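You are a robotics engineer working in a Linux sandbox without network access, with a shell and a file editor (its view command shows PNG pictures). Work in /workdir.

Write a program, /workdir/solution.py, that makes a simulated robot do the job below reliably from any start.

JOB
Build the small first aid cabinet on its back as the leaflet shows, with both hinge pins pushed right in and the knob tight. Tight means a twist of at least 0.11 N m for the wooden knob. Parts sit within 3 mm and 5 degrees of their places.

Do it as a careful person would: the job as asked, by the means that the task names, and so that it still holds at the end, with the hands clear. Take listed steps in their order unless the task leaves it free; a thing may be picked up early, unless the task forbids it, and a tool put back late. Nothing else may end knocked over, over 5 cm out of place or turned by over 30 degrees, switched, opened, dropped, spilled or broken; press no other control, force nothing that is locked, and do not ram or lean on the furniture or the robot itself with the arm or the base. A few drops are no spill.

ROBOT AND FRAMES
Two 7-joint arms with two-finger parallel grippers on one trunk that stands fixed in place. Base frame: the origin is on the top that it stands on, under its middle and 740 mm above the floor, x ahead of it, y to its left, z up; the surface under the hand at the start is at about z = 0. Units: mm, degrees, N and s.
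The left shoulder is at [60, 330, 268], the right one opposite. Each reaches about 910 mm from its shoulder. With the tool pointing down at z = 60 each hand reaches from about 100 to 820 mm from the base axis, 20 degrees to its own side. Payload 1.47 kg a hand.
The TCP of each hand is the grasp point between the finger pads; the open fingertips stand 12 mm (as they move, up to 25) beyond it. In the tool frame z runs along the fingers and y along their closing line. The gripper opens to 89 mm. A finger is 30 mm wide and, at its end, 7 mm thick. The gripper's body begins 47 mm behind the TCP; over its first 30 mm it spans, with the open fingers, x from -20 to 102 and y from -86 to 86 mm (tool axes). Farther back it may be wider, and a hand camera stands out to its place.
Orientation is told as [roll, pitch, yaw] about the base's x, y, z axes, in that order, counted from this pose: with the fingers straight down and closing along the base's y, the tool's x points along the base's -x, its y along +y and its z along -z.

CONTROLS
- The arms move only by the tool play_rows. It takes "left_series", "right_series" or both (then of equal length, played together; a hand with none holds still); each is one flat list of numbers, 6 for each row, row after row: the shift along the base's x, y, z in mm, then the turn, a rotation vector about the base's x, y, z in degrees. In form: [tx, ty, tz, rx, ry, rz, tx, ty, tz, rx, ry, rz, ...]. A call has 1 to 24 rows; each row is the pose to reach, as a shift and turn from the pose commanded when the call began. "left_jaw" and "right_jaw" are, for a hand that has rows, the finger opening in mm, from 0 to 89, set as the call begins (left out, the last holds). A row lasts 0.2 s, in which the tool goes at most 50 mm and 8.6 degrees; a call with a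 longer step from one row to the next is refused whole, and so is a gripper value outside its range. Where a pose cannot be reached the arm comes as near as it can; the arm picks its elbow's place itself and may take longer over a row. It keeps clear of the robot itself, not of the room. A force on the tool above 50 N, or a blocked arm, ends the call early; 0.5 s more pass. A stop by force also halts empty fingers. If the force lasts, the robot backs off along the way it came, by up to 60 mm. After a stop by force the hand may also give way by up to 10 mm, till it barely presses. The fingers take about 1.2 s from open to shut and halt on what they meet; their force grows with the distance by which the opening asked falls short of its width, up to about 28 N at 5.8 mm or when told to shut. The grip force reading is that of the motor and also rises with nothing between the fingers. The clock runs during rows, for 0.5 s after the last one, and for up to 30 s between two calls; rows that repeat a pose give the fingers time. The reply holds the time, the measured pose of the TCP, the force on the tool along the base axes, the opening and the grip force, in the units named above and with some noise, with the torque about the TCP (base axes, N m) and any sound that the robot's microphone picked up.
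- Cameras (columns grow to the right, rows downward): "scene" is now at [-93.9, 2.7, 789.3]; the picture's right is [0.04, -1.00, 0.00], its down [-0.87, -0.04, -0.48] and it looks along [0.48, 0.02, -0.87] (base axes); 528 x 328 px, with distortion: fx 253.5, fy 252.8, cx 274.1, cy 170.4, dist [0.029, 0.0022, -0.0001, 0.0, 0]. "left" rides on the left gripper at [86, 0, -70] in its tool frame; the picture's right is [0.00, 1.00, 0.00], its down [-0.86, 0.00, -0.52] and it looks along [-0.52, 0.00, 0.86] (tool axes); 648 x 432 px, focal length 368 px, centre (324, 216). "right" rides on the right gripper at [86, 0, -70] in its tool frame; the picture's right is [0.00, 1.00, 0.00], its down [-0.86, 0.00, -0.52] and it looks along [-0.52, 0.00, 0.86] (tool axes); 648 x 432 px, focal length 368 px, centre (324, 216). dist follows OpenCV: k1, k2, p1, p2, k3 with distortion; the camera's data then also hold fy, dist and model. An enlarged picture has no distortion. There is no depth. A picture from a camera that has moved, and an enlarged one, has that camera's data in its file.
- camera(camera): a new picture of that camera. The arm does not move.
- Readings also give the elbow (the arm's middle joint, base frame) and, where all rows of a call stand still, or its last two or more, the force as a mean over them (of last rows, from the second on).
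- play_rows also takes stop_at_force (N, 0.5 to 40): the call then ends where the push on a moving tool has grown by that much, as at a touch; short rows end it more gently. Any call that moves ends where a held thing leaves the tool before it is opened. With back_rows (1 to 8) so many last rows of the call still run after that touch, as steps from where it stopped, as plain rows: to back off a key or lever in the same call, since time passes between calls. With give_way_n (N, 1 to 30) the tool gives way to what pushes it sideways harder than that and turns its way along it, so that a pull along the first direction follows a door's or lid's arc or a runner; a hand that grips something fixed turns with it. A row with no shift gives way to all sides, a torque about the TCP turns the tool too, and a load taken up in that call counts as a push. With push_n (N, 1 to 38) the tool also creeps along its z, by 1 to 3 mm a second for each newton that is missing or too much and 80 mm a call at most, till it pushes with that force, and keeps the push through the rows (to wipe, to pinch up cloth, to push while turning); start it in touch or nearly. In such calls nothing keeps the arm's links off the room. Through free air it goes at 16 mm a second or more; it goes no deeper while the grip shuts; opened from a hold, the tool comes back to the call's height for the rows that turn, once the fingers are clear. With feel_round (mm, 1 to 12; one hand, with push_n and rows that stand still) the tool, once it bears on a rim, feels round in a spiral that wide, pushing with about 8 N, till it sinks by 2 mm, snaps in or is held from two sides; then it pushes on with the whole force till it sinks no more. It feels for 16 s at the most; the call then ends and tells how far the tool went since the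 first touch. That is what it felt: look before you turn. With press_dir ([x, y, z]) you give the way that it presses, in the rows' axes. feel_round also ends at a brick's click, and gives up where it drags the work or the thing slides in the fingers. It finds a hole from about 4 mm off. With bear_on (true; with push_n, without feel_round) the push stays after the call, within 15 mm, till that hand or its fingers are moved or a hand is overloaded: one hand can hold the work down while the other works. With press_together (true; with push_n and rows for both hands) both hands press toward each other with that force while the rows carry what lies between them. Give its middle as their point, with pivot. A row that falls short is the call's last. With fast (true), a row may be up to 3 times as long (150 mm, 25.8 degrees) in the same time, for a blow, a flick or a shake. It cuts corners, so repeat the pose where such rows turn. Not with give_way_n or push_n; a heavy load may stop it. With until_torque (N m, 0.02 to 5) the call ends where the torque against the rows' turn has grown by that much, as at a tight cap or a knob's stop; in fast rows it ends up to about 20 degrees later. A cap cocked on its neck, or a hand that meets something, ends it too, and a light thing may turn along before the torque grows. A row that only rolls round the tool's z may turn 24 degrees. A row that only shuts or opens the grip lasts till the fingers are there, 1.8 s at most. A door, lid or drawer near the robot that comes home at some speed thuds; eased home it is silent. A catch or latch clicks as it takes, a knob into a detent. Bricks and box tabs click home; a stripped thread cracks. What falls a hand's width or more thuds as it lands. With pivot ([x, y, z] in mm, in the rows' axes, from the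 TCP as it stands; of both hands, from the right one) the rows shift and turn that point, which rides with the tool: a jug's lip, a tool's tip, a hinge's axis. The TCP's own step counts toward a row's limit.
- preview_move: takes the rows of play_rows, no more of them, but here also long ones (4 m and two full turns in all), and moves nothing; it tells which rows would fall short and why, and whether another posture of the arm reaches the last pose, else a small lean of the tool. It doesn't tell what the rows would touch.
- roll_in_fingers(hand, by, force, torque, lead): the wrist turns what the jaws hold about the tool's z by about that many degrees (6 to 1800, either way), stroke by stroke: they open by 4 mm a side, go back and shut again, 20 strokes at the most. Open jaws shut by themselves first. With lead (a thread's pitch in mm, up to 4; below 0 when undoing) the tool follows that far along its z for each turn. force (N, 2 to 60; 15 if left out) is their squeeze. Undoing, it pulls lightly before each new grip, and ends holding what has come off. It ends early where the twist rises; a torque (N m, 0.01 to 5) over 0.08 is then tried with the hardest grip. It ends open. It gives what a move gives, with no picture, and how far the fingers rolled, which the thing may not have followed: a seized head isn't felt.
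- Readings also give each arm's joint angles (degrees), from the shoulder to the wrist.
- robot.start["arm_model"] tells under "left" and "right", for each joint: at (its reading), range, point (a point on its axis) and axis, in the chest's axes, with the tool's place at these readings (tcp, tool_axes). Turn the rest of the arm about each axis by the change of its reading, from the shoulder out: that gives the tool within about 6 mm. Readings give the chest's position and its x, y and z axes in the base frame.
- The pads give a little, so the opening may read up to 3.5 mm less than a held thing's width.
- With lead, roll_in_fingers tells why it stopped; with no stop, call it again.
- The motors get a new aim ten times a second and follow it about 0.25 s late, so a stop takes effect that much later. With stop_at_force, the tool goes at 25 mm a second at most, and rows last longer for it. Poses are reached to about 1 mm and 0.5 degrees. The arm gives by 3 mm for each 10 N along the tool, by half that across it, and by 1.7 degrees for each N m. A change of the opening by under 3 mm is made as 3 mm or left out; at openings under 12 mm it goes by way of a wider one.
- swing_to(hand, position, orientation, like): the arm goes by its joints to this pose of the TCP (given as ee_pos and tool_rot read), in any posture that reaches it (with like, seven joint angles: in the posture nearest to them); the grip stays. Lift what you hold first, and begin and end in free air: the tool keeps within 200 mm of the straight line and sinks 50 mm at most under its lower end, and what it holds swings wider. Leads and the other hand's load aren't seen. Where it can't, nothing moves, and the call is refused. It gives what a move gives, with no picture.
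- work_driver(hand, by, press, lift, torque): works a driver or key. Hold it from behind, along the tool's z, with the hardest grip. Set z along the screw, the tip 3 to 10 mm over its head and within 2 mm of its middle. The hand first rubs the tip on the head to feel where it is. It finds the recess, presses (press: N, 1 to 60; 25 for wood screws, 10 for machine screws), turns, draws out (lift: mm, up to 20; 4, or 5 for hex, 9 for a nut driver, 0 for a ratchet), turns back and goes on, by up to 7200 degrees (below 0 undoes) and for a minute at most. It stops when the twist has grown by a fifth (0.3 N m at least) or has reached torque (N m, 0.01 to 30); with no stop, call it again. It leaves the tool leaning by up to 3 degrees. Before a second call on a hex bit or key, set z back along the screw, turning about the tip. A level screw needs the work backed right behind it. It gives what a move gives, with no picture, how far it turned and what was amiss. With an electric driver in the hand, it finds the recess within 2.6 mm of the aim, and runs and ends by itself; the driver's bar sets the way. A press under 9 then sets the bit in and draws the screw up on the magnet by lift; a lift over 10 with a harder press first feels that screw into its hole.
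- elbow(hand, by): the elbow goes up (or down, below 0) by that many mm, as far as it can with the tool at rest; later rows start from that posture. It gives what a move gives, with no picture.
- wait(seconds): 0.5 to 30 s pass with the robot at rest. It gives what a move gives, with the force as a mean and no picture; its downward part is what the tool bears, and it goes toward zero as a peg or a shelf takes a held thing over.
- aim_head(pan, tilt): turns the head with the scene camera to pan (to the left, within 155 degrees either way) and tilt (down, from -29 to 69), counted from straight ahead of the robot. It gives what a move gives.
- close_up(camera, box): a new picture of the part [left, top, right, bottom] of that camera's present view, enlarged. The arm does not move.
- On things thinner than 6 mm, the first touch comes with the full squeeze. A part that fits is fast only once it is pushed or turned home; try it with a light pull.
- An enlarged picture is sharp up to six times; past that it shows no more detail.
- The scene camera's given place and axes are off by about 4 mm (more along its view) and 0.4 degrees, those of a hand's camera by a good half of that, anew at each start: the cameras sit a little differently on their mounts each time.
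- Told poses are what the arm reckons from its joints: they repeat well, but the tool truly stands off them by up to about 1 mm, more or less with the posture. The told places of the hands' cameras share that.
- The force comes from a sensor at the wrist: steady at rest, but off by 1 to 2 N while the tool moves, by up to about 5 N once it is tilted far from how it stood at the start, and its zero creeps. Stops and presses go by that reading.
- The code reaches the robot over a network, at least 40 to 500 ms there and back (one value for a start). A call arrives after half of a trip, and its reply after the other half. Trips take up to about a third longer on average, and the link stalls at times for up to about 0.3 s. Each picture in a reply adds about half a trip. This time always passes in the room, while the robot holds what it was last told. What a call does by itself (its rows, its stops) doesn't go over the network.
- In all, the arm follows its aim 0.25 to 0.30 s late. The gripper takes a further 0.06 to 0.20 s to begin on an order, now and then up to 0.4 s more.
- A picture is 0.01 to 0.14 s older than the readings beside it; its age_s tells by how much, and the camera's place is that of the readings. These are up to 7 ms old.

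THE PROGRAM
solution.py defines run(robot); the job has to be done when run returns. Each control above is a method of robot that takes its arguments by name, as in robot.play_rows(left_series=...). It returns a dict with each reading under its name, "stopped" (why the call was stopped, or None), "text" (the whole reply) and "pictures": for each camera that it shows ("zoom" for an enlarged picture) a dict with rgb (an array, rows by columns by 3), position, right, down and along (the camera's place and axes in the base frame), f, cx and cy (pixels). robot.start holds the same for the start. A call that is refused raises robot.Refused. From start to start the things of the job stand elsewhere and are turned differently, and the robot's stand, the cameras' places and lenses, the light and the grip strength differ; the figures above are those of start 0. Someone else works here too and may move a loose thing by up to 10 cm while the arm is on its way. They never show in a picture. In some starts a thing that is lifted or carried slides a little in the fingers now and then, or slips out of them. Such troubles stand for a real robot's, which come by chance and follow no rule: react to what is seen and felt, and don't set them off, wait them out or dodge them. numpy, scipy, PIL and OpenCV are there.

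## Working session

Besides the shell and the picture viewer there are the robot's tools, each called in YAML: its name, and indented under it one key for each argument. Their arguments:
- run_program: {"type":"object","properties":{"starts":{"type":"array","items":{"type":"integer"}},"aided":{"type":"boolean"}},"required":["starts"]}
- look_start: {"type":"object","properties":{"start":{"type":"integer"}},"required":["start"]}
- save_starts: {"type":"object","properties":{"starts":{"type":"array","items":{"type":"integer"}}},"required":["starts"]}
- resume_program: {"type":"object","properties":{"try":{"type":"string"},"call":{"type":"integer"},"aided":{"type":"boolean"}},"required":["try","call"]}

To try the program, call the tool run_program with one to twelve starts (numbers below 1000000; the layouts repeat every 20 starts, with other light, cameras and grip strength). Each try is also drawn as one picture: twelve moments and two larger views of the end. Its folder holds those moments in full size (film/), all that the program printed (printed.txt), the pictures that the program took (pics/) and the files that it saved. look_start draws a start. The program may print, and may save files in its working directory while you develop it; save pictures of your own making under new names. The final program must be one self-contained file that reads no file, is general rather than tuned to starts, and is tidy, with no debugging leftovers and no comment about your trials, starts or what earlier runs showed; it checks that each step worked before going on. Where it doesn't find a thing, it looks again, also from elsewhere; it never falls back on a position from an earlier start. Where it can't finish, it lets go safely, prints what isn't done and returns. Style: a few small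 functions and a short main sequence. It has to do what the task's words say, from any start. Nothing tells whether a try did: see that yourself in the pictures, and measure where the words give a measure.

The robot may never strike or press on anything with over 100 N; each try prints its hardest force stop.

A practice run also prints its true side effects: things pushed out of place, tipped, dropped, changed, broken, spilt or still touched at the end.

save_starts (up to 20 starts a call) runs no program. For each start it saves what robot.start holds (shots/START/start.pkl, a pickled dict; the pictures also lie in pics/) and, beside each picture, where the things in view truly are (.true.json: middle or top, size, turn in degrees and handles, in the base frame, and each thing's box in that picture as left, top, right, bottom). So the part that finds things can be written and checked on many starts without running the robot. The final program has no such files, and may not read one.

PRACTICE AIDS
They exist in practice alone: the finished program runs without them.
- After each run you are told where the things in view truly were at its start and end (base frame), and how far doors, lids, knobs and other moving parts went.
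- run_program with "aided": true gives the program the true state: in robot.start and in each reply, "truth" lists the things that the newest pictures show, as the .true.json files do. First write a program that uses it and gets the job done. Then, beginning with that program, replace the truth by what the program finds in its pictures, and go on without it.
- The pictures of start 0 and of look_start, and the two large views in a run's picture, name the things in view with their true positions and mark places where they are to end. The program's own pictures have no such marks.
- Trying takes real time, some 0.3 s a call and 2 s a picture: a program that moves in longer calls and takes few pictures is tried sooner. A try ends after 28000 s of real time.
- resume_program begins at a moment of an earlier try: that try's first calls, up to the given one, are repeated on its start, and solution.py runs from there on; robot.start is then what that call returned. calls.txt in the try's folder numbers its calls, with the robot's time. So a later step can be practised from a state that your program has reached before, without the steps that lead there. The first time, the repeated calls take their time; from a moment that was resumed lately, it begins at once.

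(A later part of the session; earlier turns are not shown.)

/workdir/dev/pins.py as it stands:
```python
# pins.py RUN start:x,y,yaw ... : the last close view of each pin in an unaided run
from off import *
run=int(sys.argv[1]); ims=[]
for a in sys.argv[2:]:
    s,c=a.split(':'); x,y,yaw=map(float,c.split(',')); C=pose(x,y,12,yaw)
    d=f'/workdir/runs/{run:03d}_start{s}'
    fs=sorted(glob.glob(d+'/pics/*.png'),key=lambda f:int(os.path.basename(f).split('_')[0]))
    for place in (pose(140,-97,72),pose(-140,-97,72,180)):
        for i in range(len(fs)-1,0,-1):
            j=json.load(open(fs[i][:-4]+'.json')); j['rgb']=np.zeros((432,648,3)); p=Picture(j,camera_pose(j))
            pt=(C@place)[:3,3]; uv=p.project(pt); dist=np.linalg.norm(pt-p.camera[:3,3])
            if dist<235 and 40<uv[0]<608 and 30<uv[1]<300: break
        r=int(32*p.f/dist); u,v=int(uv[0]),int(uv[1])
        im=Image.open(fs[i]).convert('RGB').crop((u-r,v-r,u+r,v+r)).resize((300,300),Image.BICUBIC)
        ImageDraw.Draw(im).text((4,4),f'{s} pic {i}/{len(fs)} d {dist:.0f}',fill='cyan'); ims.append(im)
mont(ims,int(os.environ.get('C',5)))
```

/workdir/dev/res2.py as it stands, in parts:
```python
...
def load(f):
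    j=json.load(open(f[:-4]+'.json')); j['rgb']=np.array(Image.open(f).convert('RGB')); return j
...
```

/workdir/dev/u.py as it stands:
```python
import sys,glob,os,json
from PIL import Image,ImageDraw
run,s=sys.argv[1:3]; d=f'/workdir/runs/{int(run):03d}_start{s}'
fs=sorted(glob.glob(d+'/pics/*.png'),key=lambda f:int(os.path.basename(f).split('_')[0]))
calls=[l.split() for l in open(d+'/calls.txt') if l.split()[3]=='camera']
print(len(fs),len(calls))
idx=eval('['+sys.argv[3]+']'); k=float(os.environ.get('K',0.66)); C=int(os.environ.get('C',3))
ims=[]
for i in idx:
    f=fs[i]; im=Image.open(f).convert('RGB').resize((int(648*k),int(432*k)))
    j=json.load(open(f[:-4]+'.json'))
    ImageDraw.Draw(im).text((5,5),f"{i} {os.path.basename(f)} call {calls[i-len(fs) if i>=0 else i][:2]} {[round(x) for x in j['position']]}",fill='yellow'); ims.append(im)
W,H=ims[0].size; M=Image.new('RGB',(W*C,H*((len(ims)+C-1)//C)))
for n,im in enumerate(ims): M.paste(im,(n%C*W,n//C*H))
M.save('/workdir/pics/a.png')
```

View /workdir/pics/a.png

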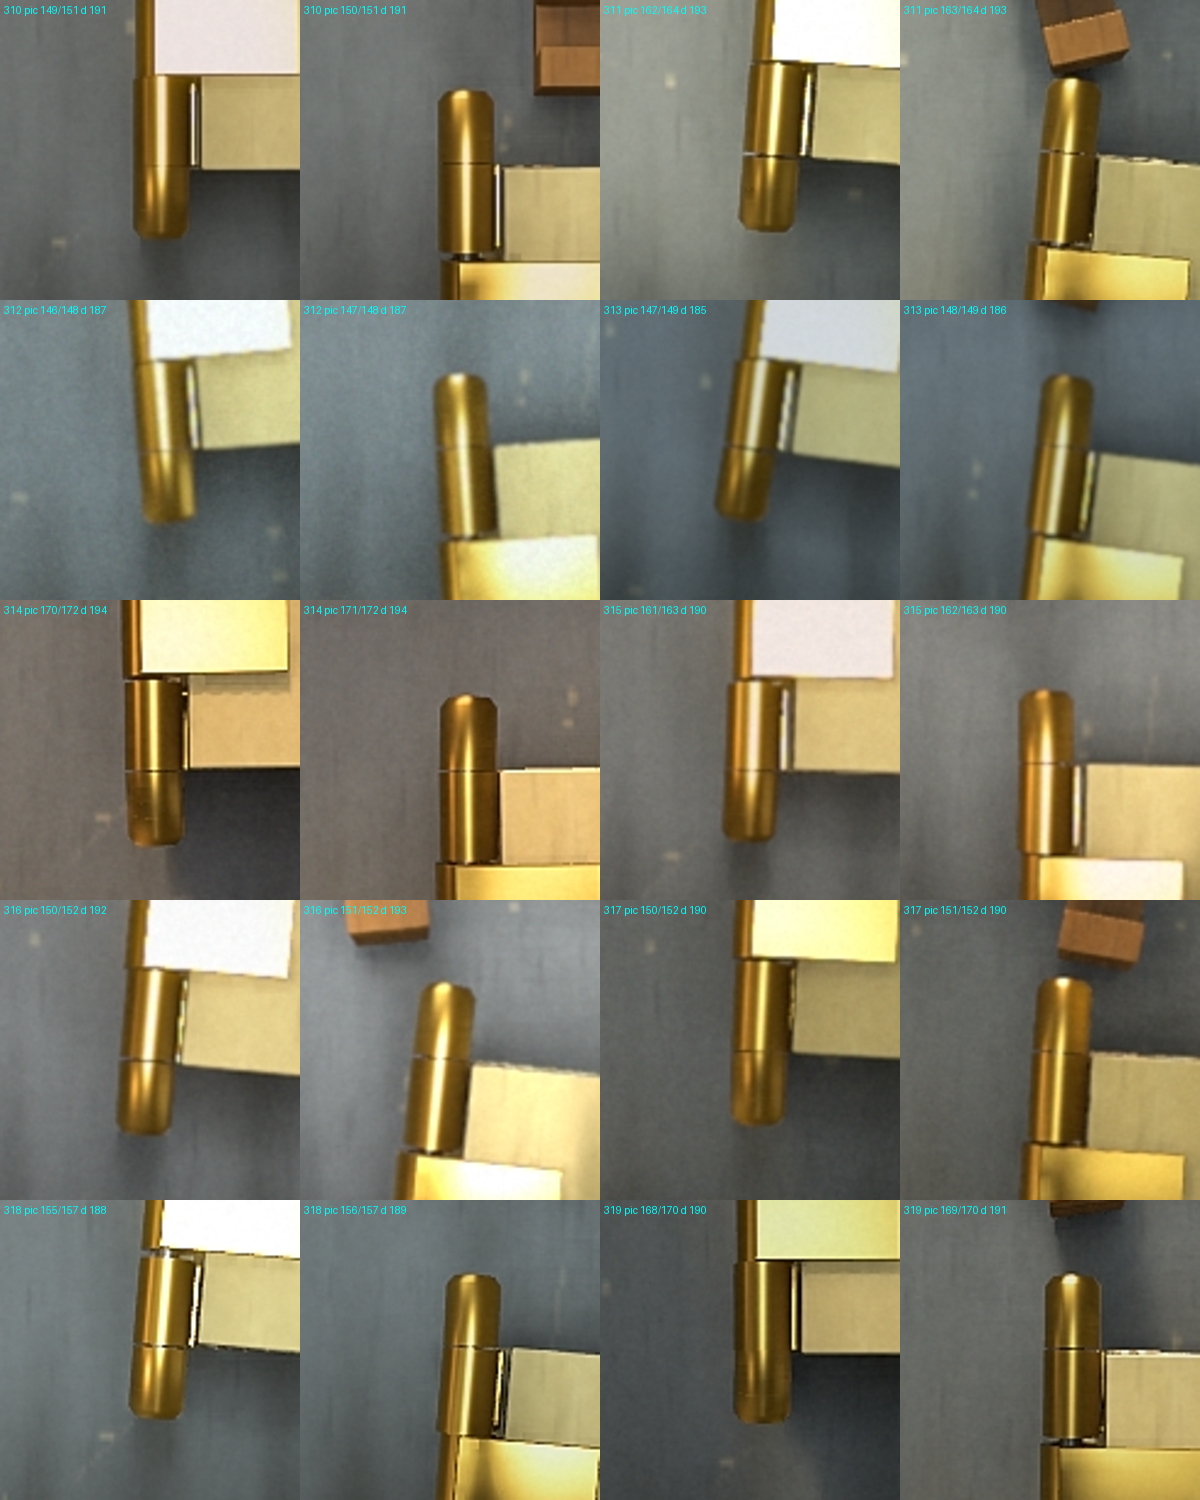

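```bash
cd /workdir/dev; cat > tl.py <<'E'
# tl.py RUN start... : searches for strayed parts and the gaps between pictures in an unaided run
import sys,glob,os,json,numpy as np
run=int(sys.argv[1])
for s in sys.argv[2:]:
    d=f'/workdir/runs/{run:03d}_start{s}'
    fs=sorted(glob.glob(d+'/pics/*.png'),key=lambda f:int(os.path.basename(f).split('_')[0]))
    calls=[l.split() for l in open(d+'/calls.txt')]
    cam=[c for c in calls if c[3]=='camera']; off=len(fs)-len(cam); out=[]
    for i,f in enumerate(fs):
        j=json.load(open(f[:-4]+'.json'))
        if 'scene' in f or i<20: continue
        a=np.array(j['along']); tilt=np.degrees(np.arccos(-a[2])); p=np.array(j['position'])
        if abs(tilt-25)<1.5 and p[2]>280: out.append(f'{i}@{cam[i-off][1]}')
    print(s,'hunts',out,'rolls',sum(c[3]=='roll_in_fingers' for c in calls),'swings',sum(c[3]=='swing_to' for c in calls))
E
python3 tl.py 71 310 311 312 313 314 315 316 317 318 319; python3 tl.py 66 300 301 302 303 304 305 306 307 308 309
```

```text
310 hunts [] rolls 3 swings 10
311 hunts ['108@1070.7', '109@1078.9'] rolls 3 swings 11
312 hunts [] rolls 3 swings 9
313 hunts [] rolls 3 swings 12
314 hunts ['31@306.8', '32@312.3', '118@1129.3', '119@1136.0', '159@1632.4', '160@1637.9', '163@1714.4', '164@1719.0', '165@1727.5'] rolls 3 swings 21
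315 hunts ['111@1077.1', '112@1084.9', '119@1236.6', '120@1243.9'] rolls 3 swings 15
316 hunts [] rolls 3 swings 11
317 hunts [] rolls 3 swings 5
318 hunts ['104@983.4', '105@990.8'] rolls 3 swings 8
319 hunts ['122@1165.3', '123@1172.4', '160@1582.5', '161@1587.6', '162@1599.0'] rolls 3 swings 13
300 hunts ['104@924.5', '105@931.2', '146@1367.9', '147@1372.8', '148@1384.3', '149@1393.7'] rolls 3 swings 15
301 hunts ['105@1091.1', '106@1097.2'] rolls 3 swings 9
302 hunts [] rolls 3 swings 6
303 hunts ['106@958.7', '107@963.8'] rolls 3 swings 9
304 hunts [] rolls 3 swings 8
305 hunts ['86@669.0', '87@676.0', '88@683.8', '89@690.4', '90@702.6', '112@1004.5', '113@1009.5', '120@1207.7', '121@1212.6', '122@1230.6'] rolls 3 swings 9
306 hunts [] rolls 3 swings 11
307 hunts ['131@1260.3', '132@1267.5', '133@1277.6', '190@1643.3', '191@1649.2', '237@1911.9', '238@1915.3', '325@2468.2', '326@2474.4'] rolls 3 swings 17
308 hunts ['38@262.0', '39@268.8', '40@282.0'] rolls 3 swings 14
309 hunts ['107@1180.0', '108@1189.6', '109@1202.6', '110@1214.4'] rolls 3 swings 12
```

View /workdir/runs/071_start314/film.png

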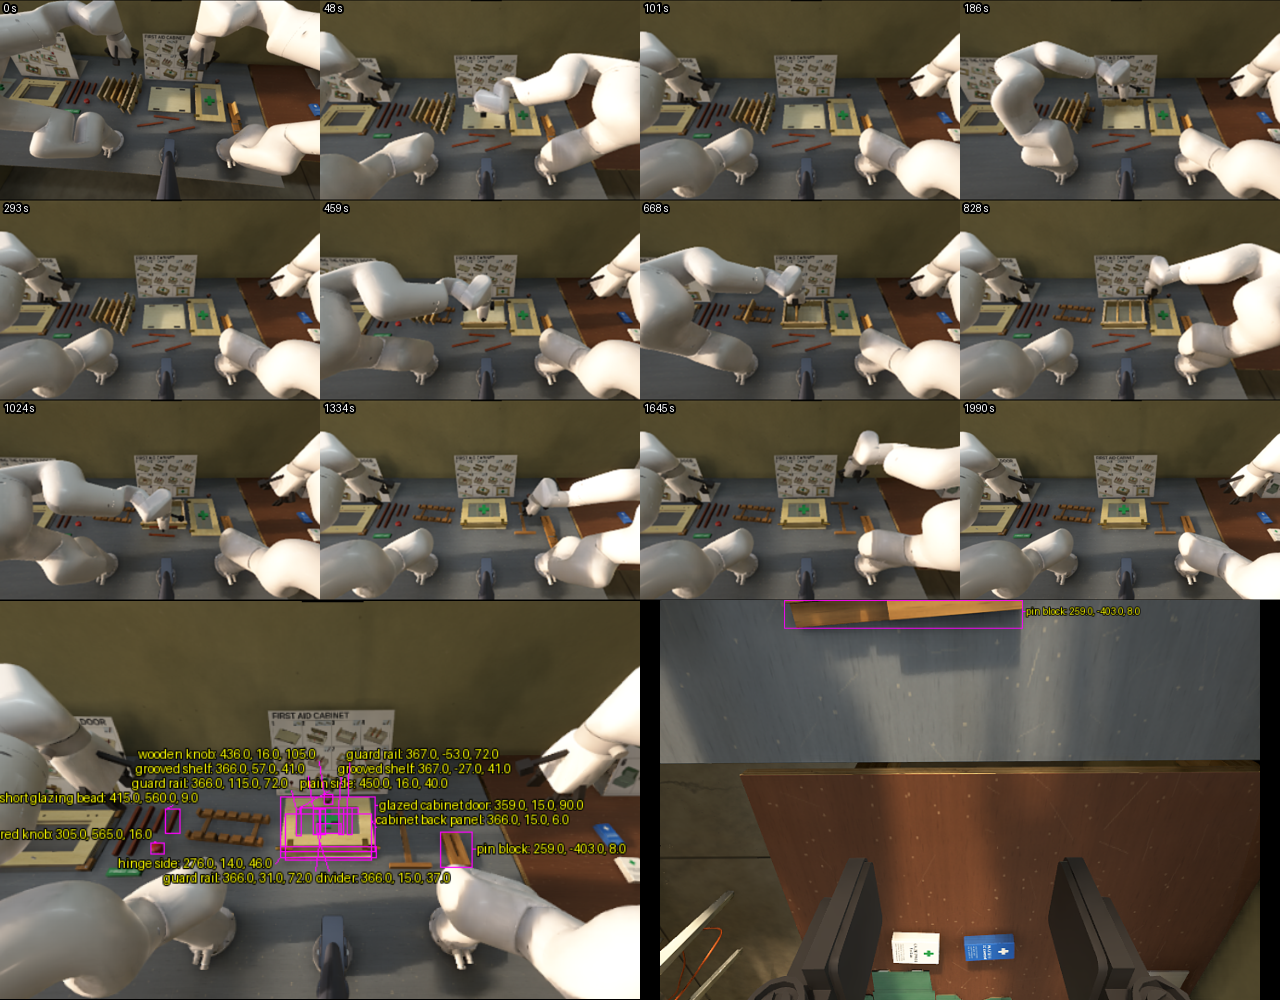

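```bash
cd /workdir/dev; K=0.5 C=4 python3 u.py 71 314 "25,26,27,28,29,30,31,32,115,116,117,118,119,120,156,157,158,159,160,161,162,163,164,166"
```

```text
172 169
```

View /workdir/pics/a.png

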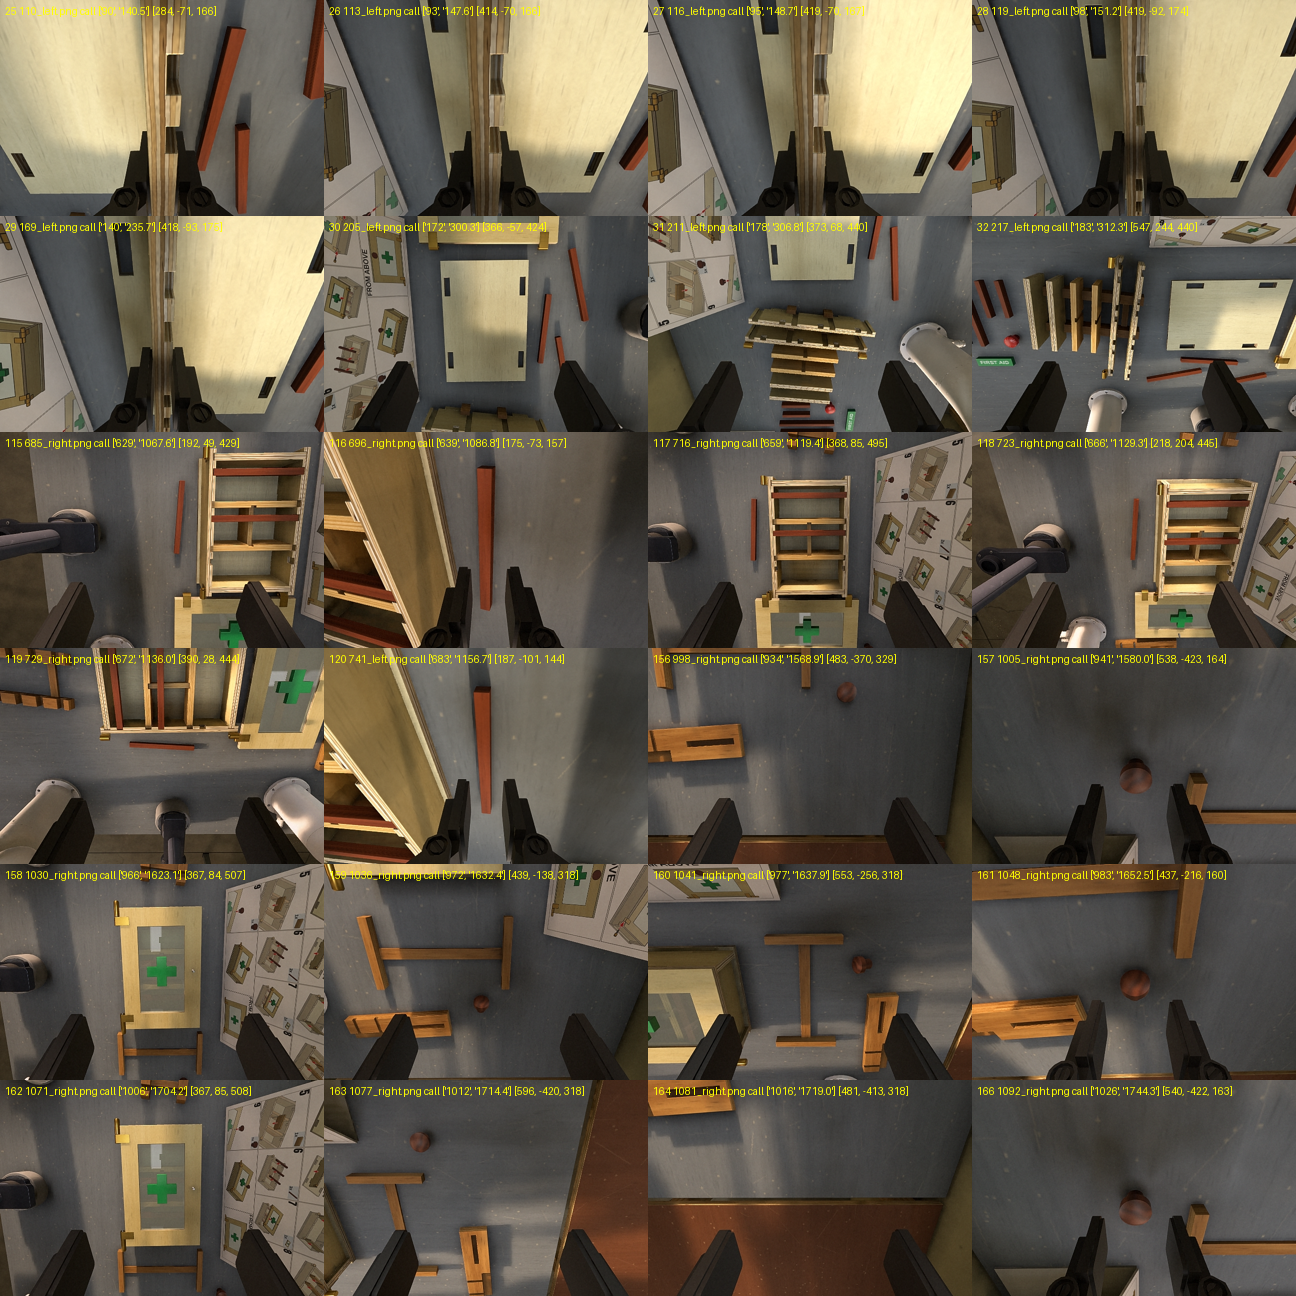

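```bash
cd /workdir/dev; for a in "311 105,106,107,108" "315 108,109,110,111" "315 116,117,118,119" "318 101,102,103,104" "319 119,120,121,122" "319 157,158,159,160" "319 161,162,163,164"; do set -- $a; K=0.48 C=4 python3 u.py 71 $1 "$2" >/dev/null; n=$((n+1)); cp ../pics/a.png /tmp/r$n.png; done; python3 - <<'E'
from PIL import Image
ims=[Image.open(f'/tmp/r{i}.png') for i in range(1,8)]
M=Image.new('RGB',(ims[0].width,sum(i.height for i in ims)))
for n,i in enumerate(ims): M.paste(i,(0,n*i.height))
M.save('/workdir/pics/a.png')
E
```

```text
(no output)
```

View /workdir/pics/a.png

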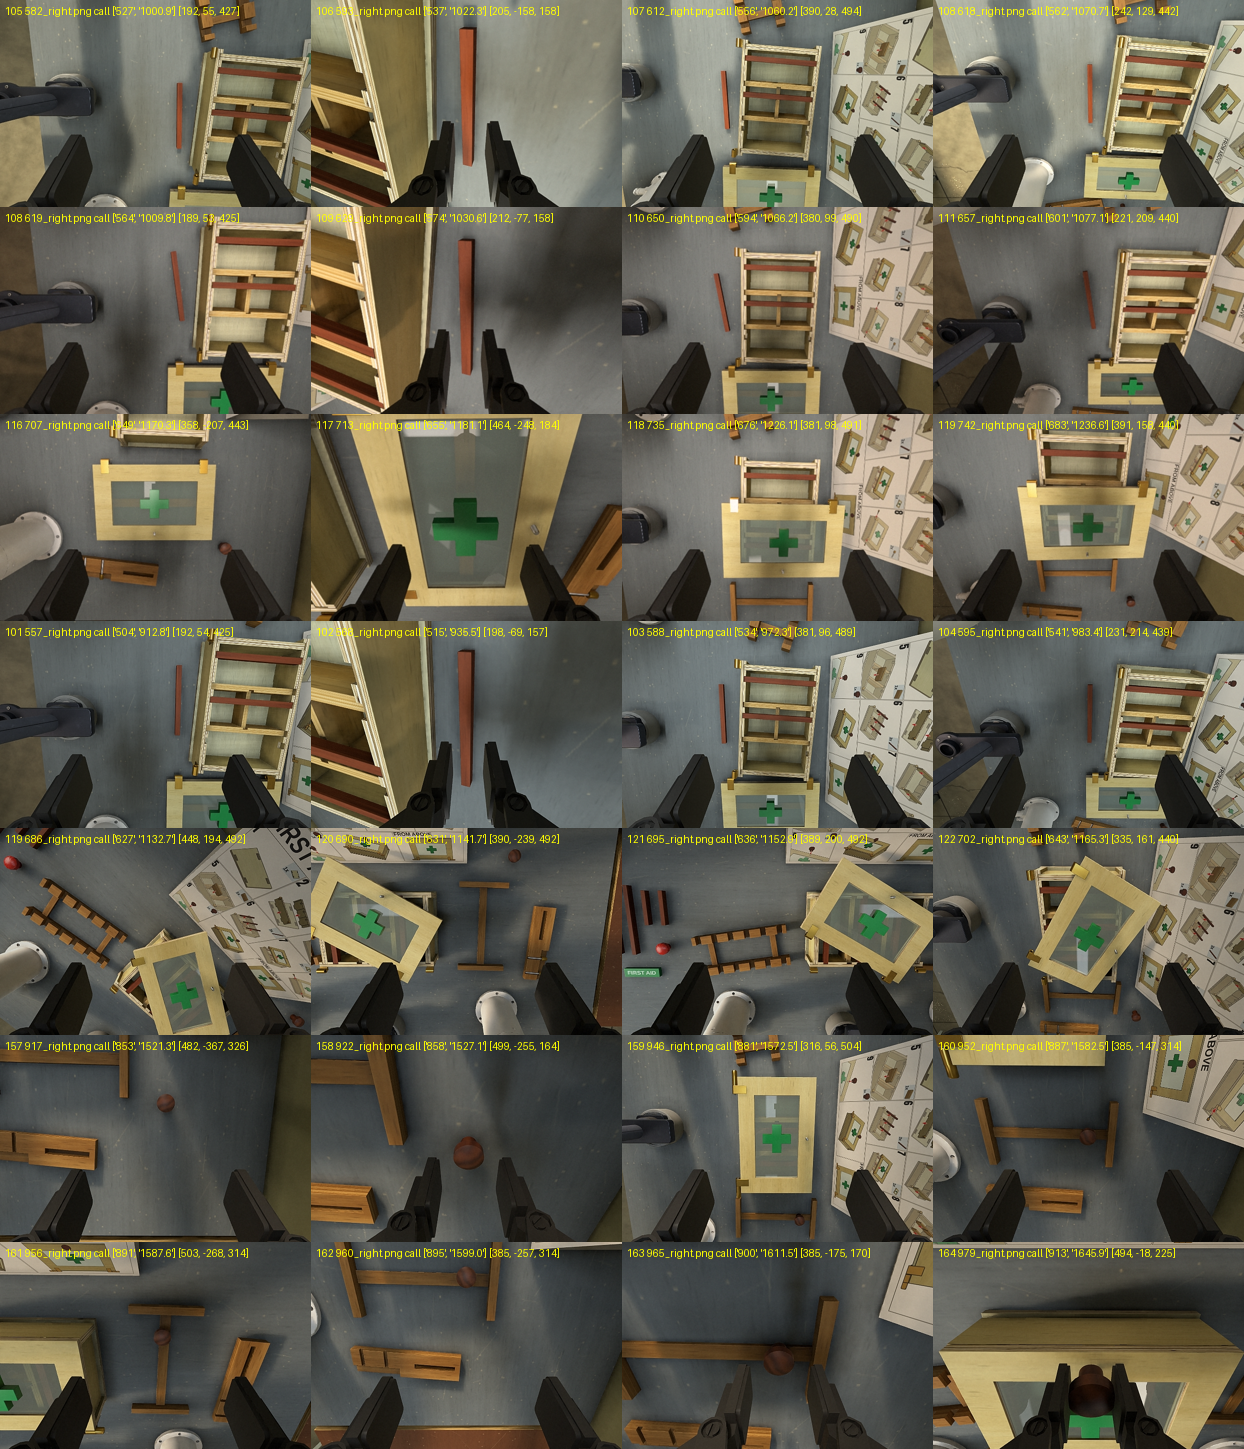

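run_program:
  starts: [320,321,322,323,324,325,326,327,328,329]

```text
start 320: the program ran to its end; ended at 1655 s after 922 calls; force stops 0; side effects: none; picture: runs/072_start320/film.png
truly, at the start (base frame, mm): cabinet back panel middle [387.0, 39.0, 6.0], turned -91.0 degrees; hinge side middle [363.0, 278.0, 47.0], turned -169.0 degrees; plain side middle [372.0, 228.0, 41.0], turned -169.0 degrees; end board middle [331.0, 444.0, 46.0], turned -79.0 degrees; grooved shelf middle [348.0, 358.0, 42.0], turned -79.0 degrees; end board middle [339.0, 401.0, 46.0], turned -79.0 degrees; grooved shelf middle [356.0, 314.0, 42.0], turned -79.0 degrees; divider middle [341.0, -396.0, 30.0], turned 6.0 degrees; guard rail middle [178.0, 117.0, 6.0], turned -2.0 degrees; guard rail middle [135.0, -24.0, 6.0], turned -3.0 degrees; guard rail middle [265.0, 73.0, 6.0], turned -1.0 degrees; glazed cabinet door middle [360.0, -238.0, 30.0], turned 180.0 degrees; hinge pin middle [202.0, -409.0, 13.0], turned -84.0 degrees; hinge pin middle [247.0, -405.0, 13.0], turned -84.0 degrees; wooden knob middle [587.0, -291.0, 15.0], turned -122.0 degrees; door rest middle [360.0, -245.0, 9.0], turned 0.0 degrees
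truly, at the end (base frame, mm): cabinet back panel middle [387.0, 39.0, 6.0], turned -92.0 degrees; hinge side middle [297.0, 41.0, 46.0], turned -92.0 degrees; plain side middle [470.0, 37.0, 40.0], turned 88.0 degrees; grooved shelf middle [386.0, -3.0, 41.0], turned 88.0 degrees; end board middle [391.0, 165.0, 45.0], turned -92.0 degrees; grooved shelf middle [389.0, 81.0, 41.0], turned -91.0 degrees; divider middle [387.0, 39.0, 37.0], turned 88.0 degrees; guard rail middle [388.0, 55.0, 72.0], turned 89.0 degrees; guard rail middle [390.0, 139.0, 72.0], turned -91.0 degrees; guard rail middle [385.0, -29.0, 72.0], turned 89.0 degrees; glazed cabinet door middle [380.0, 38.0, 90.0], turned -91.0 degrees; wooden knob middle [457.0, 36.0, 105.0], turned -33.0 degrees; red knob middle [305.0, 565.0, 16.0], turned -90.0 degrees; pin block middle [287.0, -401.0, 8.0], turned -85.0 degrees; short glazing bead middle [415.0, 560.0, 9.0], turned -90.0 degrees; short glazing bead middle [415.0, 605.0, 9.0], turned -90.0 degrees

start 321: the program ran to its end; ended at 1612 s after 868 calls; force stops 0; side effects: none; picture: runs/072_start321/film.png
truly, at the start (base frame, mm): cabinet back panel middle [404.0, -43.0, 6.0], turned -89.0 degrees; hinge side middle [305.0, 206.0, 47.0], turned 166.0 degrees; plain side middle [293.0, 157.0, 41.0], turned 166.0 degrees; end board middle [346.0, 370.0, 46.0], turned -104.0 degrees; grooved shelf middle [325.0, 285.0, 42.0], turned -104.0 degrees; end board middle [336.0, 327.0, 46.0], turned -104.0 degrees; grooved shelf middle [314.0, 242.0, 42.0], turned -104.0 degrees; divider middle [329.0, -496.0, 30.0], turned 13.0 degrees; guard rail middle [149.0, 13.0, 6.0], turned -9.0 degrees; guard rail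 middle [154.0, -185.0, 6.0], turned -1.0 degrees; guard rail middle [263.0, -50.0, 6.0], turned 12.0 degrees; glazed cabinet door middle [367.0, -316.0, 30.0], turned -178.0 degrees; hinge pin middle [236.0, -517.0, 13.0], turned -77.0 degrees; wooden knob middle [495.0, -521.0, 15.0], turned -89.0 degrees; door rest middle [367.0, -323.0, 9.0], turned 2.0 degrees; board stand middle [320.0, 263.0, 15.0], turned -104.0 degrees
truly, at the end (base frame, mm): cabinet back panel middle [403.0, -42.0, 6.0], turned -89.0 degrees; hinge side middle [313.0, -43.0, 46.0], turned -89.0 degrees; plain side middle [487.0, -41.0, 40.0], turned 91.0 degrees; end board middle [405.0, -168.0, 45.0], turned -89.0 degrees; grooved shelf middle [404.0, -84.0, 41.0], turned 91.0 degrees; end board middle [402.0, 84.0, 45.0], turned -89.0 degrees; grooved shelf middle [403.0, 0.0, 41.0], turned -89.0 degrees; divider middle [403.0, -43.0, 37.0], turned 91.0 degrees; guard rail middle [403.0, 57.0, 72.0], turned 91.0 degrees; guard rail middle [404.0, -26.0, 72.0], turned -89.0 degrees; guard rail middle [405.0, -110.0, 72.0], turned -89.0 degrees; glazed cabinet door middle [396.0, -42.0, 90.0], turned -89.0 degrees; hinge pin middle [308.0, -172.0, 84.0], turned -90.0 degrees; hinge pin middle [305.0, 85.0, 84.0], turned 89.0 degrees; wooden knob middle [474.0, -40.0, 105.0], turned 4.0 degrees; red knob middle [305.0, 465.0, 16.0], turned -90.0 degrees

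start 322: the program ran to its end; ended at 1573 s after 814 calls; force stops 0; side effects: none; picture: runs/072_start322/film.png
truly, at the start (base frame, mm): cabinet back panel middle [400.0, 5.0, 6.0], turned -96.0 degrees; hinge side middle [321.0, 252.0, 47.0], turned -176.0 degrees; plain side middle [324.0, 201.0, 41.0], turned -176.0 degrees; end board middle [310.0, 421.0, 46.0], turned -86.0 degrees; grooved shelf middle [316.0, 333.0, 42.0], turned -86.0 degrees; end board middle [313.0, 377.0, 46.0], turned -86.0 degrees; grooved shelf middle [318.0, 289.0, 42.0], turned -86.0 degrees; divider middle [286.0, -448.0, 30.0], turned 21.0 degrees; guard rail middle [160.0, 69.0, 6.0], turned 13.0 degrees; guard rail middle [177.0, -116.0, 6.0], turned -21.0 degrees; guard rail middle [233.0, 75.0, 6.0], turned -3.0 degrees; glazed cabinet door middle [371.0, -275.0, 30.0], turned 179.0 degrees; wooden knob middle [385.0, -442.0, 15.0], turned -107.0 degrees; door rest middle [371.0, -282.0, 9.0], turned -1.0 degrees; board stand middle [317.0, 311.0, 15.0], turned -86.0 degrees; leaflet middle [632.0, -15.0, 133.0], turned -90.0 degrees
truly, at the end (base frame, mm): cabinet back panel middle [399.0, 5.0, 6.0], turned -96.0 degrees; hinge side middle [310.0, 14.0, 46.0], turned -96.0 degrees; plain side middle [482.0, -4.0, 40.0], turned 84.0 degrees; end board middle [387.0, -121.0, 45.0], turned -96.0 degrees; grooved shelf middle [396.0, -37.0, 41.0], turned 84.0 degrees; end board middle [413.0, 130.0, 45.0], turned -96.0 degrees; grooved shelf middle [404.0, 47.0, 41.0], turned -96.0 degrees; divider middle [400.0, 4.0, 37.0], turned 84.0 degrees; guard rail middle [410.0, 104.0, 72.0], turned 84.0 degrees; guard rail middle [401.0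, 21.0, 72.0], turned -96.0 degrees; guard rail middle [393.0, -63.0, 72.0], turned 84.0 degrees; glazed cabinet door middle [392.0, 6.0, 90.0], turned -96.0 degrees; wooden knob middle [470.0, -2.0, 105.0], turned -17.0 degrees; red knob middle [305.0, 515.0, 16.0], turned -90.0 degrees; pin block middle [234.0, -467.0, 8.0], turned -69.0 degrees; short glazing bead middle [415.0, 510.0, 9.0], turned -90.0 degrees

start 323: the program ran to its end; ended at 1889 s after 887 calls; force stops 0; side effects: none; picture: runs/072_start323/film.png
truly, at the start (base frame, mm): cabinet back panel middle [373.0, 38.0, 6.0], turned -94.0 degrees; hinge side middle [284.0, 301.0, 47.0], turned 169.0 degrees; plain side middle [275.0, 251.0, 41.0], turned 169.0 degrees; end board middle [315.0, 468.0, 46.0], turned -101.0 degrees; grooved shelf middle [299.0, 381.0, 42.0], turned -101.0 degrees; end board middle [307.0, 424.0, 46.0], turned -101.0 degrees; grooved shelf middle [291.0, 338.0, 42.0], turned -101.0 degrees; divider middle [361.0, -428.0, 30.0], turned 5.0 degrees; guard rail middle [144.0, 46.0, 6.0], turned 16.0 degrees; guard rail middle [200.0, -75.0, 6.0], turned 0.0 degrees; guard rail middle [239.0, -36.0, 6.0], turned 3.0 degrees; glazed cabinet door middle [367.0, -247.0, 30.0], turned -176.0 degrees; wooden knob middle [505.0, -426.0, 15.0], turned -114.0 degrees; door rest middle [368.0, -254.0, 9.0], turned 4.0 degrees; board stand middle [295.0, 360.0, 15.0], turned -101.0 degrees; leaflet middle [626.0, 76.0, 133.0], turned -91.0 degrees
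truly, at the end (base frame, mm): cabinet back panel middle [373.0, 41.0, 6.0], turned -95.0 degrees; hinge side middle [283.0, 49.0, 46.0], turned -95.0 degrees; plain side middle [456.0, 34.0, 40.0], turned 85.0 degrees; end board middle [363.0, -85.0, 45.0], turned -95.0 degrees; grooved shelf middle [370.0, -1.0, 41.0], turned 85.0 degrees; end board middle [384.0, 166.0, 45.0], turned -95.0 degrees; grooved shelf middle [377.0, 83.0, 41.0], turned -95.0 degrees; divider middle [373.0, 41.0, 37.0], turned 85.0 degrees; guard rail middle [381.0, 141.0, 72.0], turned 85.0 degrees; guard rail middle [374.0, 57.0, 72.0], turned -95.0 degrees; guard rail middle [367.0, -27.0, 72.0], turned -95.0 degrees; glazed cabinet door middle [365.0, 41.0, 90.0], turned -95.0 degrees; wooden knob middle [443.0, 35.0, 105.0], turned 160.0 degrees; red knob middle [305.0, 565.0, 16.0], turned -90.0 degrees; pin block middle [307.0, -433.0, 8.0], turned -86.0 degrees; short glazing bead middle [415.0, 560.0, 9.0], turned -90.0 degrees

start 324: the program ran to its end; ended at 1907 s after 924 calls; force stops 0; side effects: none; picture: runs/072_start324/film.png
truly, at the start (base frame, mm): cabinet back panel middle [381.0, -75.0, 6.0], turned -92.0 degrees; hinge side middle [295.0, 208.0, 47.0], turned 163.0 degrees; plain side middle [280.0, 160.0, 41.0], turned 163.0 degrees; end board middle [345.0, 370.0, 46.0], turned -107.0 degrees; grooved shelf middle [319.0, 286.0, 42.0], turned -107.0 degrees; end board middle [332.0, 328.0, 46.0], turned -107.0 degrees; grooved shelf middle [306.0, 244.0, 42.0], turned -107.0 degrees; divider middle [303.0, -513.0, 30.0], turned -3.0 degrees; guard rail middle [145.0, -48.0, 6.0], turned -9.0 degrees; guard rail middle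 [188.0, -230.0, 6.0], turned -2.0 degrees; guard rail middle [224.0, -59.0, 6.0], turned -1.0 degrees; glazed cabinet door middle [367.0, -344.0, 30.0], turned -179.0 degrees; wooden knob middle [593.0, -488.0, 15.0], turned -67.0 degrees; door rest middle [367.0, -350.0, 9.0], turned 1.0 degrees; board stand middle [312.0, 265.0, 15.0], turned -107.0 degrees; leaflet middle [629.0, -80.0, 133.0], turned -90.0 degrees
truly, at the end (base frame, mm): cabinet back panel middle [381.0, -75.0, 6.0], turned -92.0 degrees; hinge side middle [291.0, -72.0, 46.0], turned -92.0 degrees; plain side middle [464.0, -77.0, 40.0], turned 88.0 degrees; end board middle [377.0, -201.0, 45.0], turned -92.0 degrees; grooved shelf middle [380.0, -117.0, 41.0], turned 88.0 degrees; end board middle [386.0, 51.0, 45.0], turned -92.0 degrees; grooved shelf middle [383.0, -33.0, 41.0], turned -92.0 degrees; divider middle [381.0, -75.0, 37.0], turned 88.0 degrees; guard rail middle [384.0, 25.0, 72.0], turned -92.0 degrees; guard rail middle [382.0, -59.0, 72.0], turned -92.0 degrees; guard rail middle [379.0, -143.0, 72.0], turned -92.0 degrees; glazed cabinet door middle [374.0, -75.0, 90.0], turned -92.0 degrees; wooden knob middle [451.0, -77.0, 105.0], turned 22.0 degrees; red knob middle [305.0, 465.0, 16.0], turned -90.0 degrees; pin block middle [248.0, -511.0, 8.0], turned -93.0 degrees; long glazing bead middle [380.0, 550.0, 9.0], turned 0.0 degrees

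start 325: the program ran to its end; ended at 1743 s after 880 calls; force stops 0; side effects: none; picture: runs/072_start325/film.png
truly, at the start (base frame, mm): cabinet back panel middle [384.0, -8.0, 6.0], turned -90.0 degrees; hinge side middle [356.0, 246.0, 47.0], turned 179.0 degrees; plain side middle [355.0, 195.0, 41.0], turned 179.0 degrees; end board middle [360.0, 415.0, 46.0], turned -91.0 degrees; grooved shelf middle [358.0, 327.0, 42.0], turned -91.0 degrees; end board middle [359.0, 371.0, 46.0], turned -91.0 degrees; grooved shelf middle [357.0, 283.0, 42.0], turned -91.0 degrees; divider middle [360.0, -489.0, 30.0], turned -13.0 degrees; guard rail middle [150.0, -1.0, 6.0], turned 7.0 degrees; guard rail middle [200.0, -125.0, 6.0], turned 0.0 degrees; guard rail middle [244.0, -39.0, 6.0], turned 7.0 degrees; glazed cabinet door middle [362.0, -273.0, 30.0], turned -180.0 degrees; hinge pin middle [223.0, -457.0, 13.0], turned -103.0 degrees; hinge pin middle [267.0, -468.0, 13.0], turned -103.0 degrees; wooden knob middle [503.0, -420.0, 15.0], turned -102.0 degrees; board stand middle [357.0, 305.0, 15.0], turned -91.0 degrees
truly, at the end (base frame, mm): cabinet back panel middle [384.0, -8.0, 6.0], turned -90.0 degrees; hinge side middle [294.0, -9.0, 46.0], turned -90.0 degrees; plain side middle [467.0, -7.0, 40.0], turned 90.0 degrees; end board middle [385.0, -134.0, 45.0], turned -90.0 degrees; grooved shelf middle [384.0, -50.0, 41.0], turned 90.0 degrees; end board middle [384.0, 118.0, 45.0], turned -90.0 degrees; grooved shelf middle [384.0, 34.0, 41.0], turned -90.0 degrees; divider middle [384.0, -7.0, 37.0], turned 90.0 degrees; guard rail middle [384.0, 92.0, 72.0], turned -89.0 degrees; guard rail middle [384.0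, 9.0, 72.0], turned -89.0 degrees; guard rail middle [385.0, -75.0, 72.0], turned -89.0 degrees; glazed cabinet door middle [377.0, -8.0, 90.0], turned -89.0 degrees; wooden knob middle [455.0, -8.0, 105.0], turned -9.0 degrees; red knob middle [305.0, 515.0, 16.0], turned -90.0 degrees; pin block middle [306.0, -476.0, 8.0], turned -103.0 degrees; short glazing bead middle [415.0, 510.0, 9.0], turned -90.0 degrees

start 326: the program ran to its end; ended at 1596 s after 861 calls; force stops 0; side effects: none; picture: runs/072_start326/film.png
truly, at the start (base frame, mm): cabinet back panel middle [399.0, 51.0, 6.0], turned -81.0 degrees; hinge side middle [398.0, 303.0, 47.0], turned -180.0 degrees; plain side middle [398.0, 252.0, 41.0], turned -180.0 degrees; end board middle [397.0, 472.0, 46.0], turned -90.0 degrees; grooved shelf middle [397.0, 384.0, 42.0], turned -90.0 degrees; end board middle [397.0, 428.0, 46.0], turned -90.0 degrees; grooved shelf middle [397.0, 340.0, 42.0], turned -90.0 degrees; divider middle [355.0, -398.0, 30.0], turned 13.0 degrees; guard rail middle [177.0, 169.0, 6.0], turned 11.0 degrees; guard rail middle [186.0, -141.0, 6.0], turned -4.0 degrees; guard rail middle [222.0, -31.0, 6.0], turned 1.0 degrees; glazed cabinet door middle [374.0, -243.0, 30.0], turned -178.0 degrees; hinge pin middle [218.0, -429.0, 13.0], turned -77.0 degrees; hinge pin middle [262.0, -419.0, 13.0], turned -77.0 degrees; wooden knob middle [486.0, -386.0, 15.0], turned -99.0 degrees; leaflet middle [629.0, 20.0, 133.0], turned -90.0 degrees
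truly, at the end (base frame, mm): cabinet back panel middle [399.0, 50.0, 6.0], turned -80.0 degrees; hinge side middle [311.0, 35.0, 46.0], turned -80.0 degrees; plain side middle [481.0, 64.0, 40.0], turned 100.0 degrees; end board middle [421.0, -74.0, 45.0], turned -80.0 degrees; grooved shelf middle [407.0, 9.0, 41.0], turned 100.0 degrees; end board middle [378.0, 174.0, 45.0], turned -80.0 degrees; grooved shelf middle [392.0, 92.0, 41.0], turned -80.0 degrees; divider middle [399.0, 51.0, 37.0], turned 100.0 degrees; guard rail middle [397.0, 66.0, 72.0], turned 100.0 degrees; guard rail middle [383.0, 148.0, 72.0], turned -80.0 degrees; guard rail middle [411.0, -17.0, 72.0], turned -80.0 degrees; glazed cabinet door middle [392.0, 48.0, 90.0], turned -80.0 degrees; hinge pin middle [282.0, 160.0, 84.0], turned 99.0 degrees; wooden knob middle [469.0, 61.0, 105.0], turned 7.0 degrees; red knob middle [305.0, 565.0, 16.0], turned -90.0 degrees; pin block middle [302.0, -410.0, 8.0], turned -77.0 degrees

start 327: the program ran to its end; ended at 1623 s after 811 calls; force stops 0; side effects: none; picture: runs/072_start327/film.png
truly, at the start (base frame, mm): cabinet back panel middle [394.0, 38.0, 6.0], turned -86.0 degrees; hinge side middle [363.0, 300.0, 47.0], turned -166.0 degrees; plain side middle [375.0, 251.0, 41.0], turned -166.0 degrees; end board middle [323.0, 464.0, 46.0], turned -76.0 degrees; grooved shelf middle [343.0, 379.0, 42.0], turned -76.0 degrees; end board middle [333.0, 421.0, 46.0], turned -76.0 degrees; grooved shelf middle [354.0, 336.0, 42.0], turned -76.0 degrees; divider middle [350.0, -406.0, 30.0], turned 3.0 degrees; guard rail middle [189.0, 129.0, 6.0], turned 5.0 degrees; guard rail middle [158.0, -84.0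, 6.0], turned 17.0 degrees; guard rail middle [231.0, 46.0, 6.0], turned 5.0 degrees; glazed cabinet door middle [360.0, -238.0, 30.0], turned 180.0 degrees; hinge pin middle [210.0, -413.0, 13.0], turned -87.0 degrees; hinge pin middle [255.0, -411.0, 13.0], turned -87.0 degrees; wooden knob middle [574.0, -393.0, 15.0], turned -127.0 degrees; leaflet middle [632.0, 30.0, 133.0], turned -90.0 degrees
truly, at the end (base frame, mm): cabinet back panel middle [393.0, 37.0, 6.0], turned -86.0 degrees; hinge side middle [304.0, 30.0, 46.0], turned -86.0 degrees; plain side middle [477.0, 44.0, 40.0], turned 94.0 degrees; end board middle [403.0, -89.0, 45.0], turned -86.0 degrees; grooved shelf middle [397.0, -5.0, 41.0], turned 94.0 degrees; end board middle [385.0, 163.0, 45.0], turned -86.0 degrees; grooved shelf middle [391.0, 79.0, 41.0], turned -86.0 degrees; divider middle [394.0, 37.0, 37.0], turned 94.0 degrees; guard rail middle [392.0, 53.0, 72.0], turned 95.0 degrees; guard rail middle [386.0, 136.0, 72.0], turned -85.0 degrees; guard rail middle [398.0, -31.0, 72.0], turned 94.0 degrees; glazed cabinet door middle [387.0, 35.0, 90.0], turned -86.0 degrees; wooden knob middle [464.0, 41.0, 105.0], turned 149.0 degrees; red knob middle [305.0, 565.0, 16.0], turned -90.0 degrees; pin block middle [295.0, -409.0, 8.0], turned -87.0 degrees; short glazing bead middle [415.0, 560.0, 9.0], turned -90.0 degrees

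start 328: the program ran to its end; ended at 1715 s after 861 calls; force stops 0; side effects: none; picture: runs/072_start328/film.png
truly, at the start (base frame, mm): cabinet back panel middle [372.0, 38.0, 6.0], turned -90.0 degrees; hinge side middle [354.0, 293.0, 47.0], turned -166.0 degrees; plain side middle [367.0, 243.0, 41.0], turned -166.0 degrees; end board middle [313.0, 457.0, 46.0], turned -76.0 degrees; grooved shelf middle [334.0, 371.0, 42.0], turned -76.0 degrees; end board middle [324.0, 414.0, 46.0], turned -76.0 degrees; grooved shelf middle [345.0, 329.0, 42.0], turned -76.0 degrees; divider middle [374.0, -434.0, 30.0], turned 0.0 degrees; guard rail middle [131.0, 41.0, 6.0], turned 18.0 degrees; guard rail middle [191.0, -95.0, 6.0], turned 6.0 degrees; guard rail middle [211.0, 90.0, 6.0], turned -7.0 degrees; glazed cabinet door middle [365.0, -249.0, 30.0], turned 177.0 degrees; hinge pin middle [234.0, -434.0, 13.0], turned -90.0 degrees; hinge pin middle [279.0, -434.0, 13.0], turned -90.0 degrees; wooden knob middle [547.0, -395.0, 15.0], turned -52.0 degrees; board stand middle [340.0, 350.0, 15.0], turned -76.0 degrees
truly, at the end (base frame, mm): cabinet back panel middle [371.0, 39.0, 6.0], turned -90.0 degrees; hinge side middle [281.0, 39.0, 46.0], turned -90.0 degrees; plain side middle [454.0, 38.0, 40.0], turned 90.0 degrees; end board middle [370.0, -87.0, 45.0], turned -90.0 degrees; grooved shelf middle [371.0, -3.0, 41.0], turned 90.0 degrees; end board middle [373.0, 165.0, 45.0], turned -90.0 degrees; grooved shelf middle [372.0, 81.0, 41.0], turned -90.0 degrees; divider middle [371.0, 39.0, 37.0], turned 89.0 degrees; guard rail middle [372.0, 139.0, 72.0], turned 90.0 degrees; guard rail middle [371.0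, 55.0, 72.0], turned -90.0 degrees; guard rail middle [371.0, -29.0, 72.0], turned 90.0 degrees; glazed cabinet door middle [364.0, 38.0, 90.0], turned -90.0 degrees; hinge pin middle [274.0, -89.0, 84.0], turned -90.0 degrees; hinge pin middle [275.0, 167.0, 84.0], turned 89.0 degrees; wooden knob middle [442.0, 38.0, 105.0], turned -136.0 degrees; red knob middle [305.0, 565.0, 16.0], turned -90.0 degrees

start 329: the program ran to its end; ended at 1707 s after 890 calls; force stops 0; side effects: none; picture: runs/072_start329/film.png
truly, at the start (base frame, mm): cabinet back panel middle [367.0, 45.0, 6.0], turned -88.0 degrees; hinge side middle [339.0, 307.0, 47.0], turned 168.0 degrees; plain side middle [328.0, 257.0, 41.0], turned 168.0 degrees; end board middle [373.0, 472.0, 46.0], turned -102.0 degrees; grooved shelf middle [355.0, 386.0, 42.0], turned -102.0 degrees; end board middle [364.0, 429.0, 46.0], turned -102.0 degrees; grooved shelf middle [346.0, 343.0, 42.0], turned -102.0 degrees; divider middle [367.0, -418.0, 30.0], turned -13.0 degrees; guard rail middle [141.0, 31.0, 6.0], turned 10.0 degrees; guard rail middle [193.0, -109.0, 6.0], turned 2.0 degrees; guard rail middle [239.0, 28.0, 6.0], turned 4.0 degrees; glazed cabinet door middle [360.0, -238.0, 30.0], turned 180.0 degrees; hinge pin middle [231.0, -387.0, 13.0], turned -103.0 degrees; hinge pin middle [274.0, -397.0, 13.0], turned -103.0 degrees; wooden knob middle [496.0, -375.0, 15.0], turned -109.0 degrees; board stand middle [351.0, 365.0, 15.0], turned -102.0 degrees
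truly, at the end (base frame, mm): cabinet back panel middle [367.0, 47.0, 6.0], turned -88.0 degrees; hinge side middle [277.0, 44.0, 46.0], turned -88.0 degrees; plain side middle [450.0, 50.0, 40.0], turned 92.0 degrees; end board middle [371.0, -79.0, 45.0], turned -88.0 degrees; grooved shelf middle [368.0, 5.0, 41.0], turned 92.0 degrees; end board middle [363.0, 173.0, 45.0], turned -88.0 degrees; grooved shelf middle [365.0, 89.0, 41.0], turned -88.0 degrees; divider middle [366.0, 47.0, 37.0], turned 92.0 degrees; guard rail middle [364.0, 147.0, 72.0], turned 92.0 degrees; guard rail middle [366.0, 63.0, 72.0], turned -88.0 degrees; guard rail middle [368.0, -21.0, 72.0], turned 92.0 degrees; glazed cabinet door middle [360.0, 46.0, 90.0], turned -88.0 degrees; wooden knob middle [437.0, 48.0, 105.0], turned 171.0 degrees; red knob middle [305.0, 565.0, 16.0], turned -90.0 degrees; pin block middle [315.0, -406.0, 8.0], turned -103.0 degrees; short glazing bead middle [415.0, 560.0, 9.0], turned -90.0 degrees
```

```bash
cd /workdir/dev; for s in 320 321 322 323 324 325 326 327 328 329; do echo -n "$s [$(cat ../runs/072_start$s/printed.txt 2>/dev/null)] "; done; echo
cat > /tmp/m.py <<'E'
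import numpy as np
E={320:((387,39,-91.6),(380,38),(457,36)),321:((403,-42,-89),(396,-42),(474,-40)),322:((399,5,-96),(392,6),(470,-2)),323:((373,41,-95),(365,41),(443,35)),324:((381,-75,-92),(374,-75),(451,-77)),325:((384,-8,-90),(377,-8),(455,-8)),326:((399,50,-80),(392,48),(469,61)),327:((393,37,-86),(387,35),(464,41)),328:((371,39,-90),(364,38),(442,38)),329:((367,47,-88),(360,46),(437,48))}
for s,((x,y,a),*r) in E.items():
    c,n=np.cos(np.radians(a)),np.sin(np.radians(a)); R=np.array([[c,-n],[n,c]])
    print(s,[((np.array(p)-(x,y))@R-w).round(1).tolist() for p,w in zip(r,((0,-7),(0,70.5)))])
E
python3 /tmp/m.py; python3 tl.py 72 320 321 322 323 324 325 326 327 328 329
C=5 python3 pins.py 72 320:387,39,-91.6 321:403,-42,-89 322:399,5,-96 323:373,41,-95 324:381,-75,-92 325:384,-8,-90 326:399,50,-80 327:393,37,-86 328:371,39,-90 329:367,47,-88; python3 -c "
from PIL import Image
i=Image.open('/workdir/pics/a.png'); i.resize((i.width*2//3,i.height*2//3),Image.LANCZOS).save('/workdir/pics/a.png')"
```

```text
320 [] 321 [] 322 [] 323 [] 324 [] 325 [] 326 [] 327 [] 328 [] 329 [] 
320 [[1.2, 0.0], [1.0, -0.4]]
321 [[-0.1, 0.0], [-0.8, 0.5]]
322 [[-0.3, -0.1], [-0.5, 0.8]]
323 [[0.7, -1.0], [-0.1, -0.2]]
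324 [[0.2, 0.0], [-0.4, -0.5]]
325 [[-0.0, 0.0], [0.0, 0.5]]
326 [[0.8, -0.2], [1.3, 0.3]]
327 [[1.6, 0.9], [1.0, 0.6]]
328 [[1.0, 0.0], [1.0, 0.5]]
329 [[0.8, -0.0], [1.4, -0.5]]
320 hunts ['104@877.9', '105@884.3', '114@1051.3', '115@1056.6'] rolls 3 swings 12
321 hunts ['105@895.7', '106@902.5'] rolls 3 swings 8
322 hunts [] rolls 3 swings 9
323 hunts ['106@1053.4', '107@1061.7', '147@1573.8', '148@1579.5'] rolls 3 swings 9
324 hunts ['88@745.3', '89@752.4'] rolls 3 swings 8
325 hunts ['86@700.7', '87@707.3', '111@1036.1', '112@1042.7'] rolls 3 swings 8
326 hunts [] rolls 3 swings 10
327 hunts [] rolls 3 swings 7
328 hunts [] rolls 3 swings 9
329 hunts ['104@916.0', '105@923.4'] rolls 3 swings 11
```

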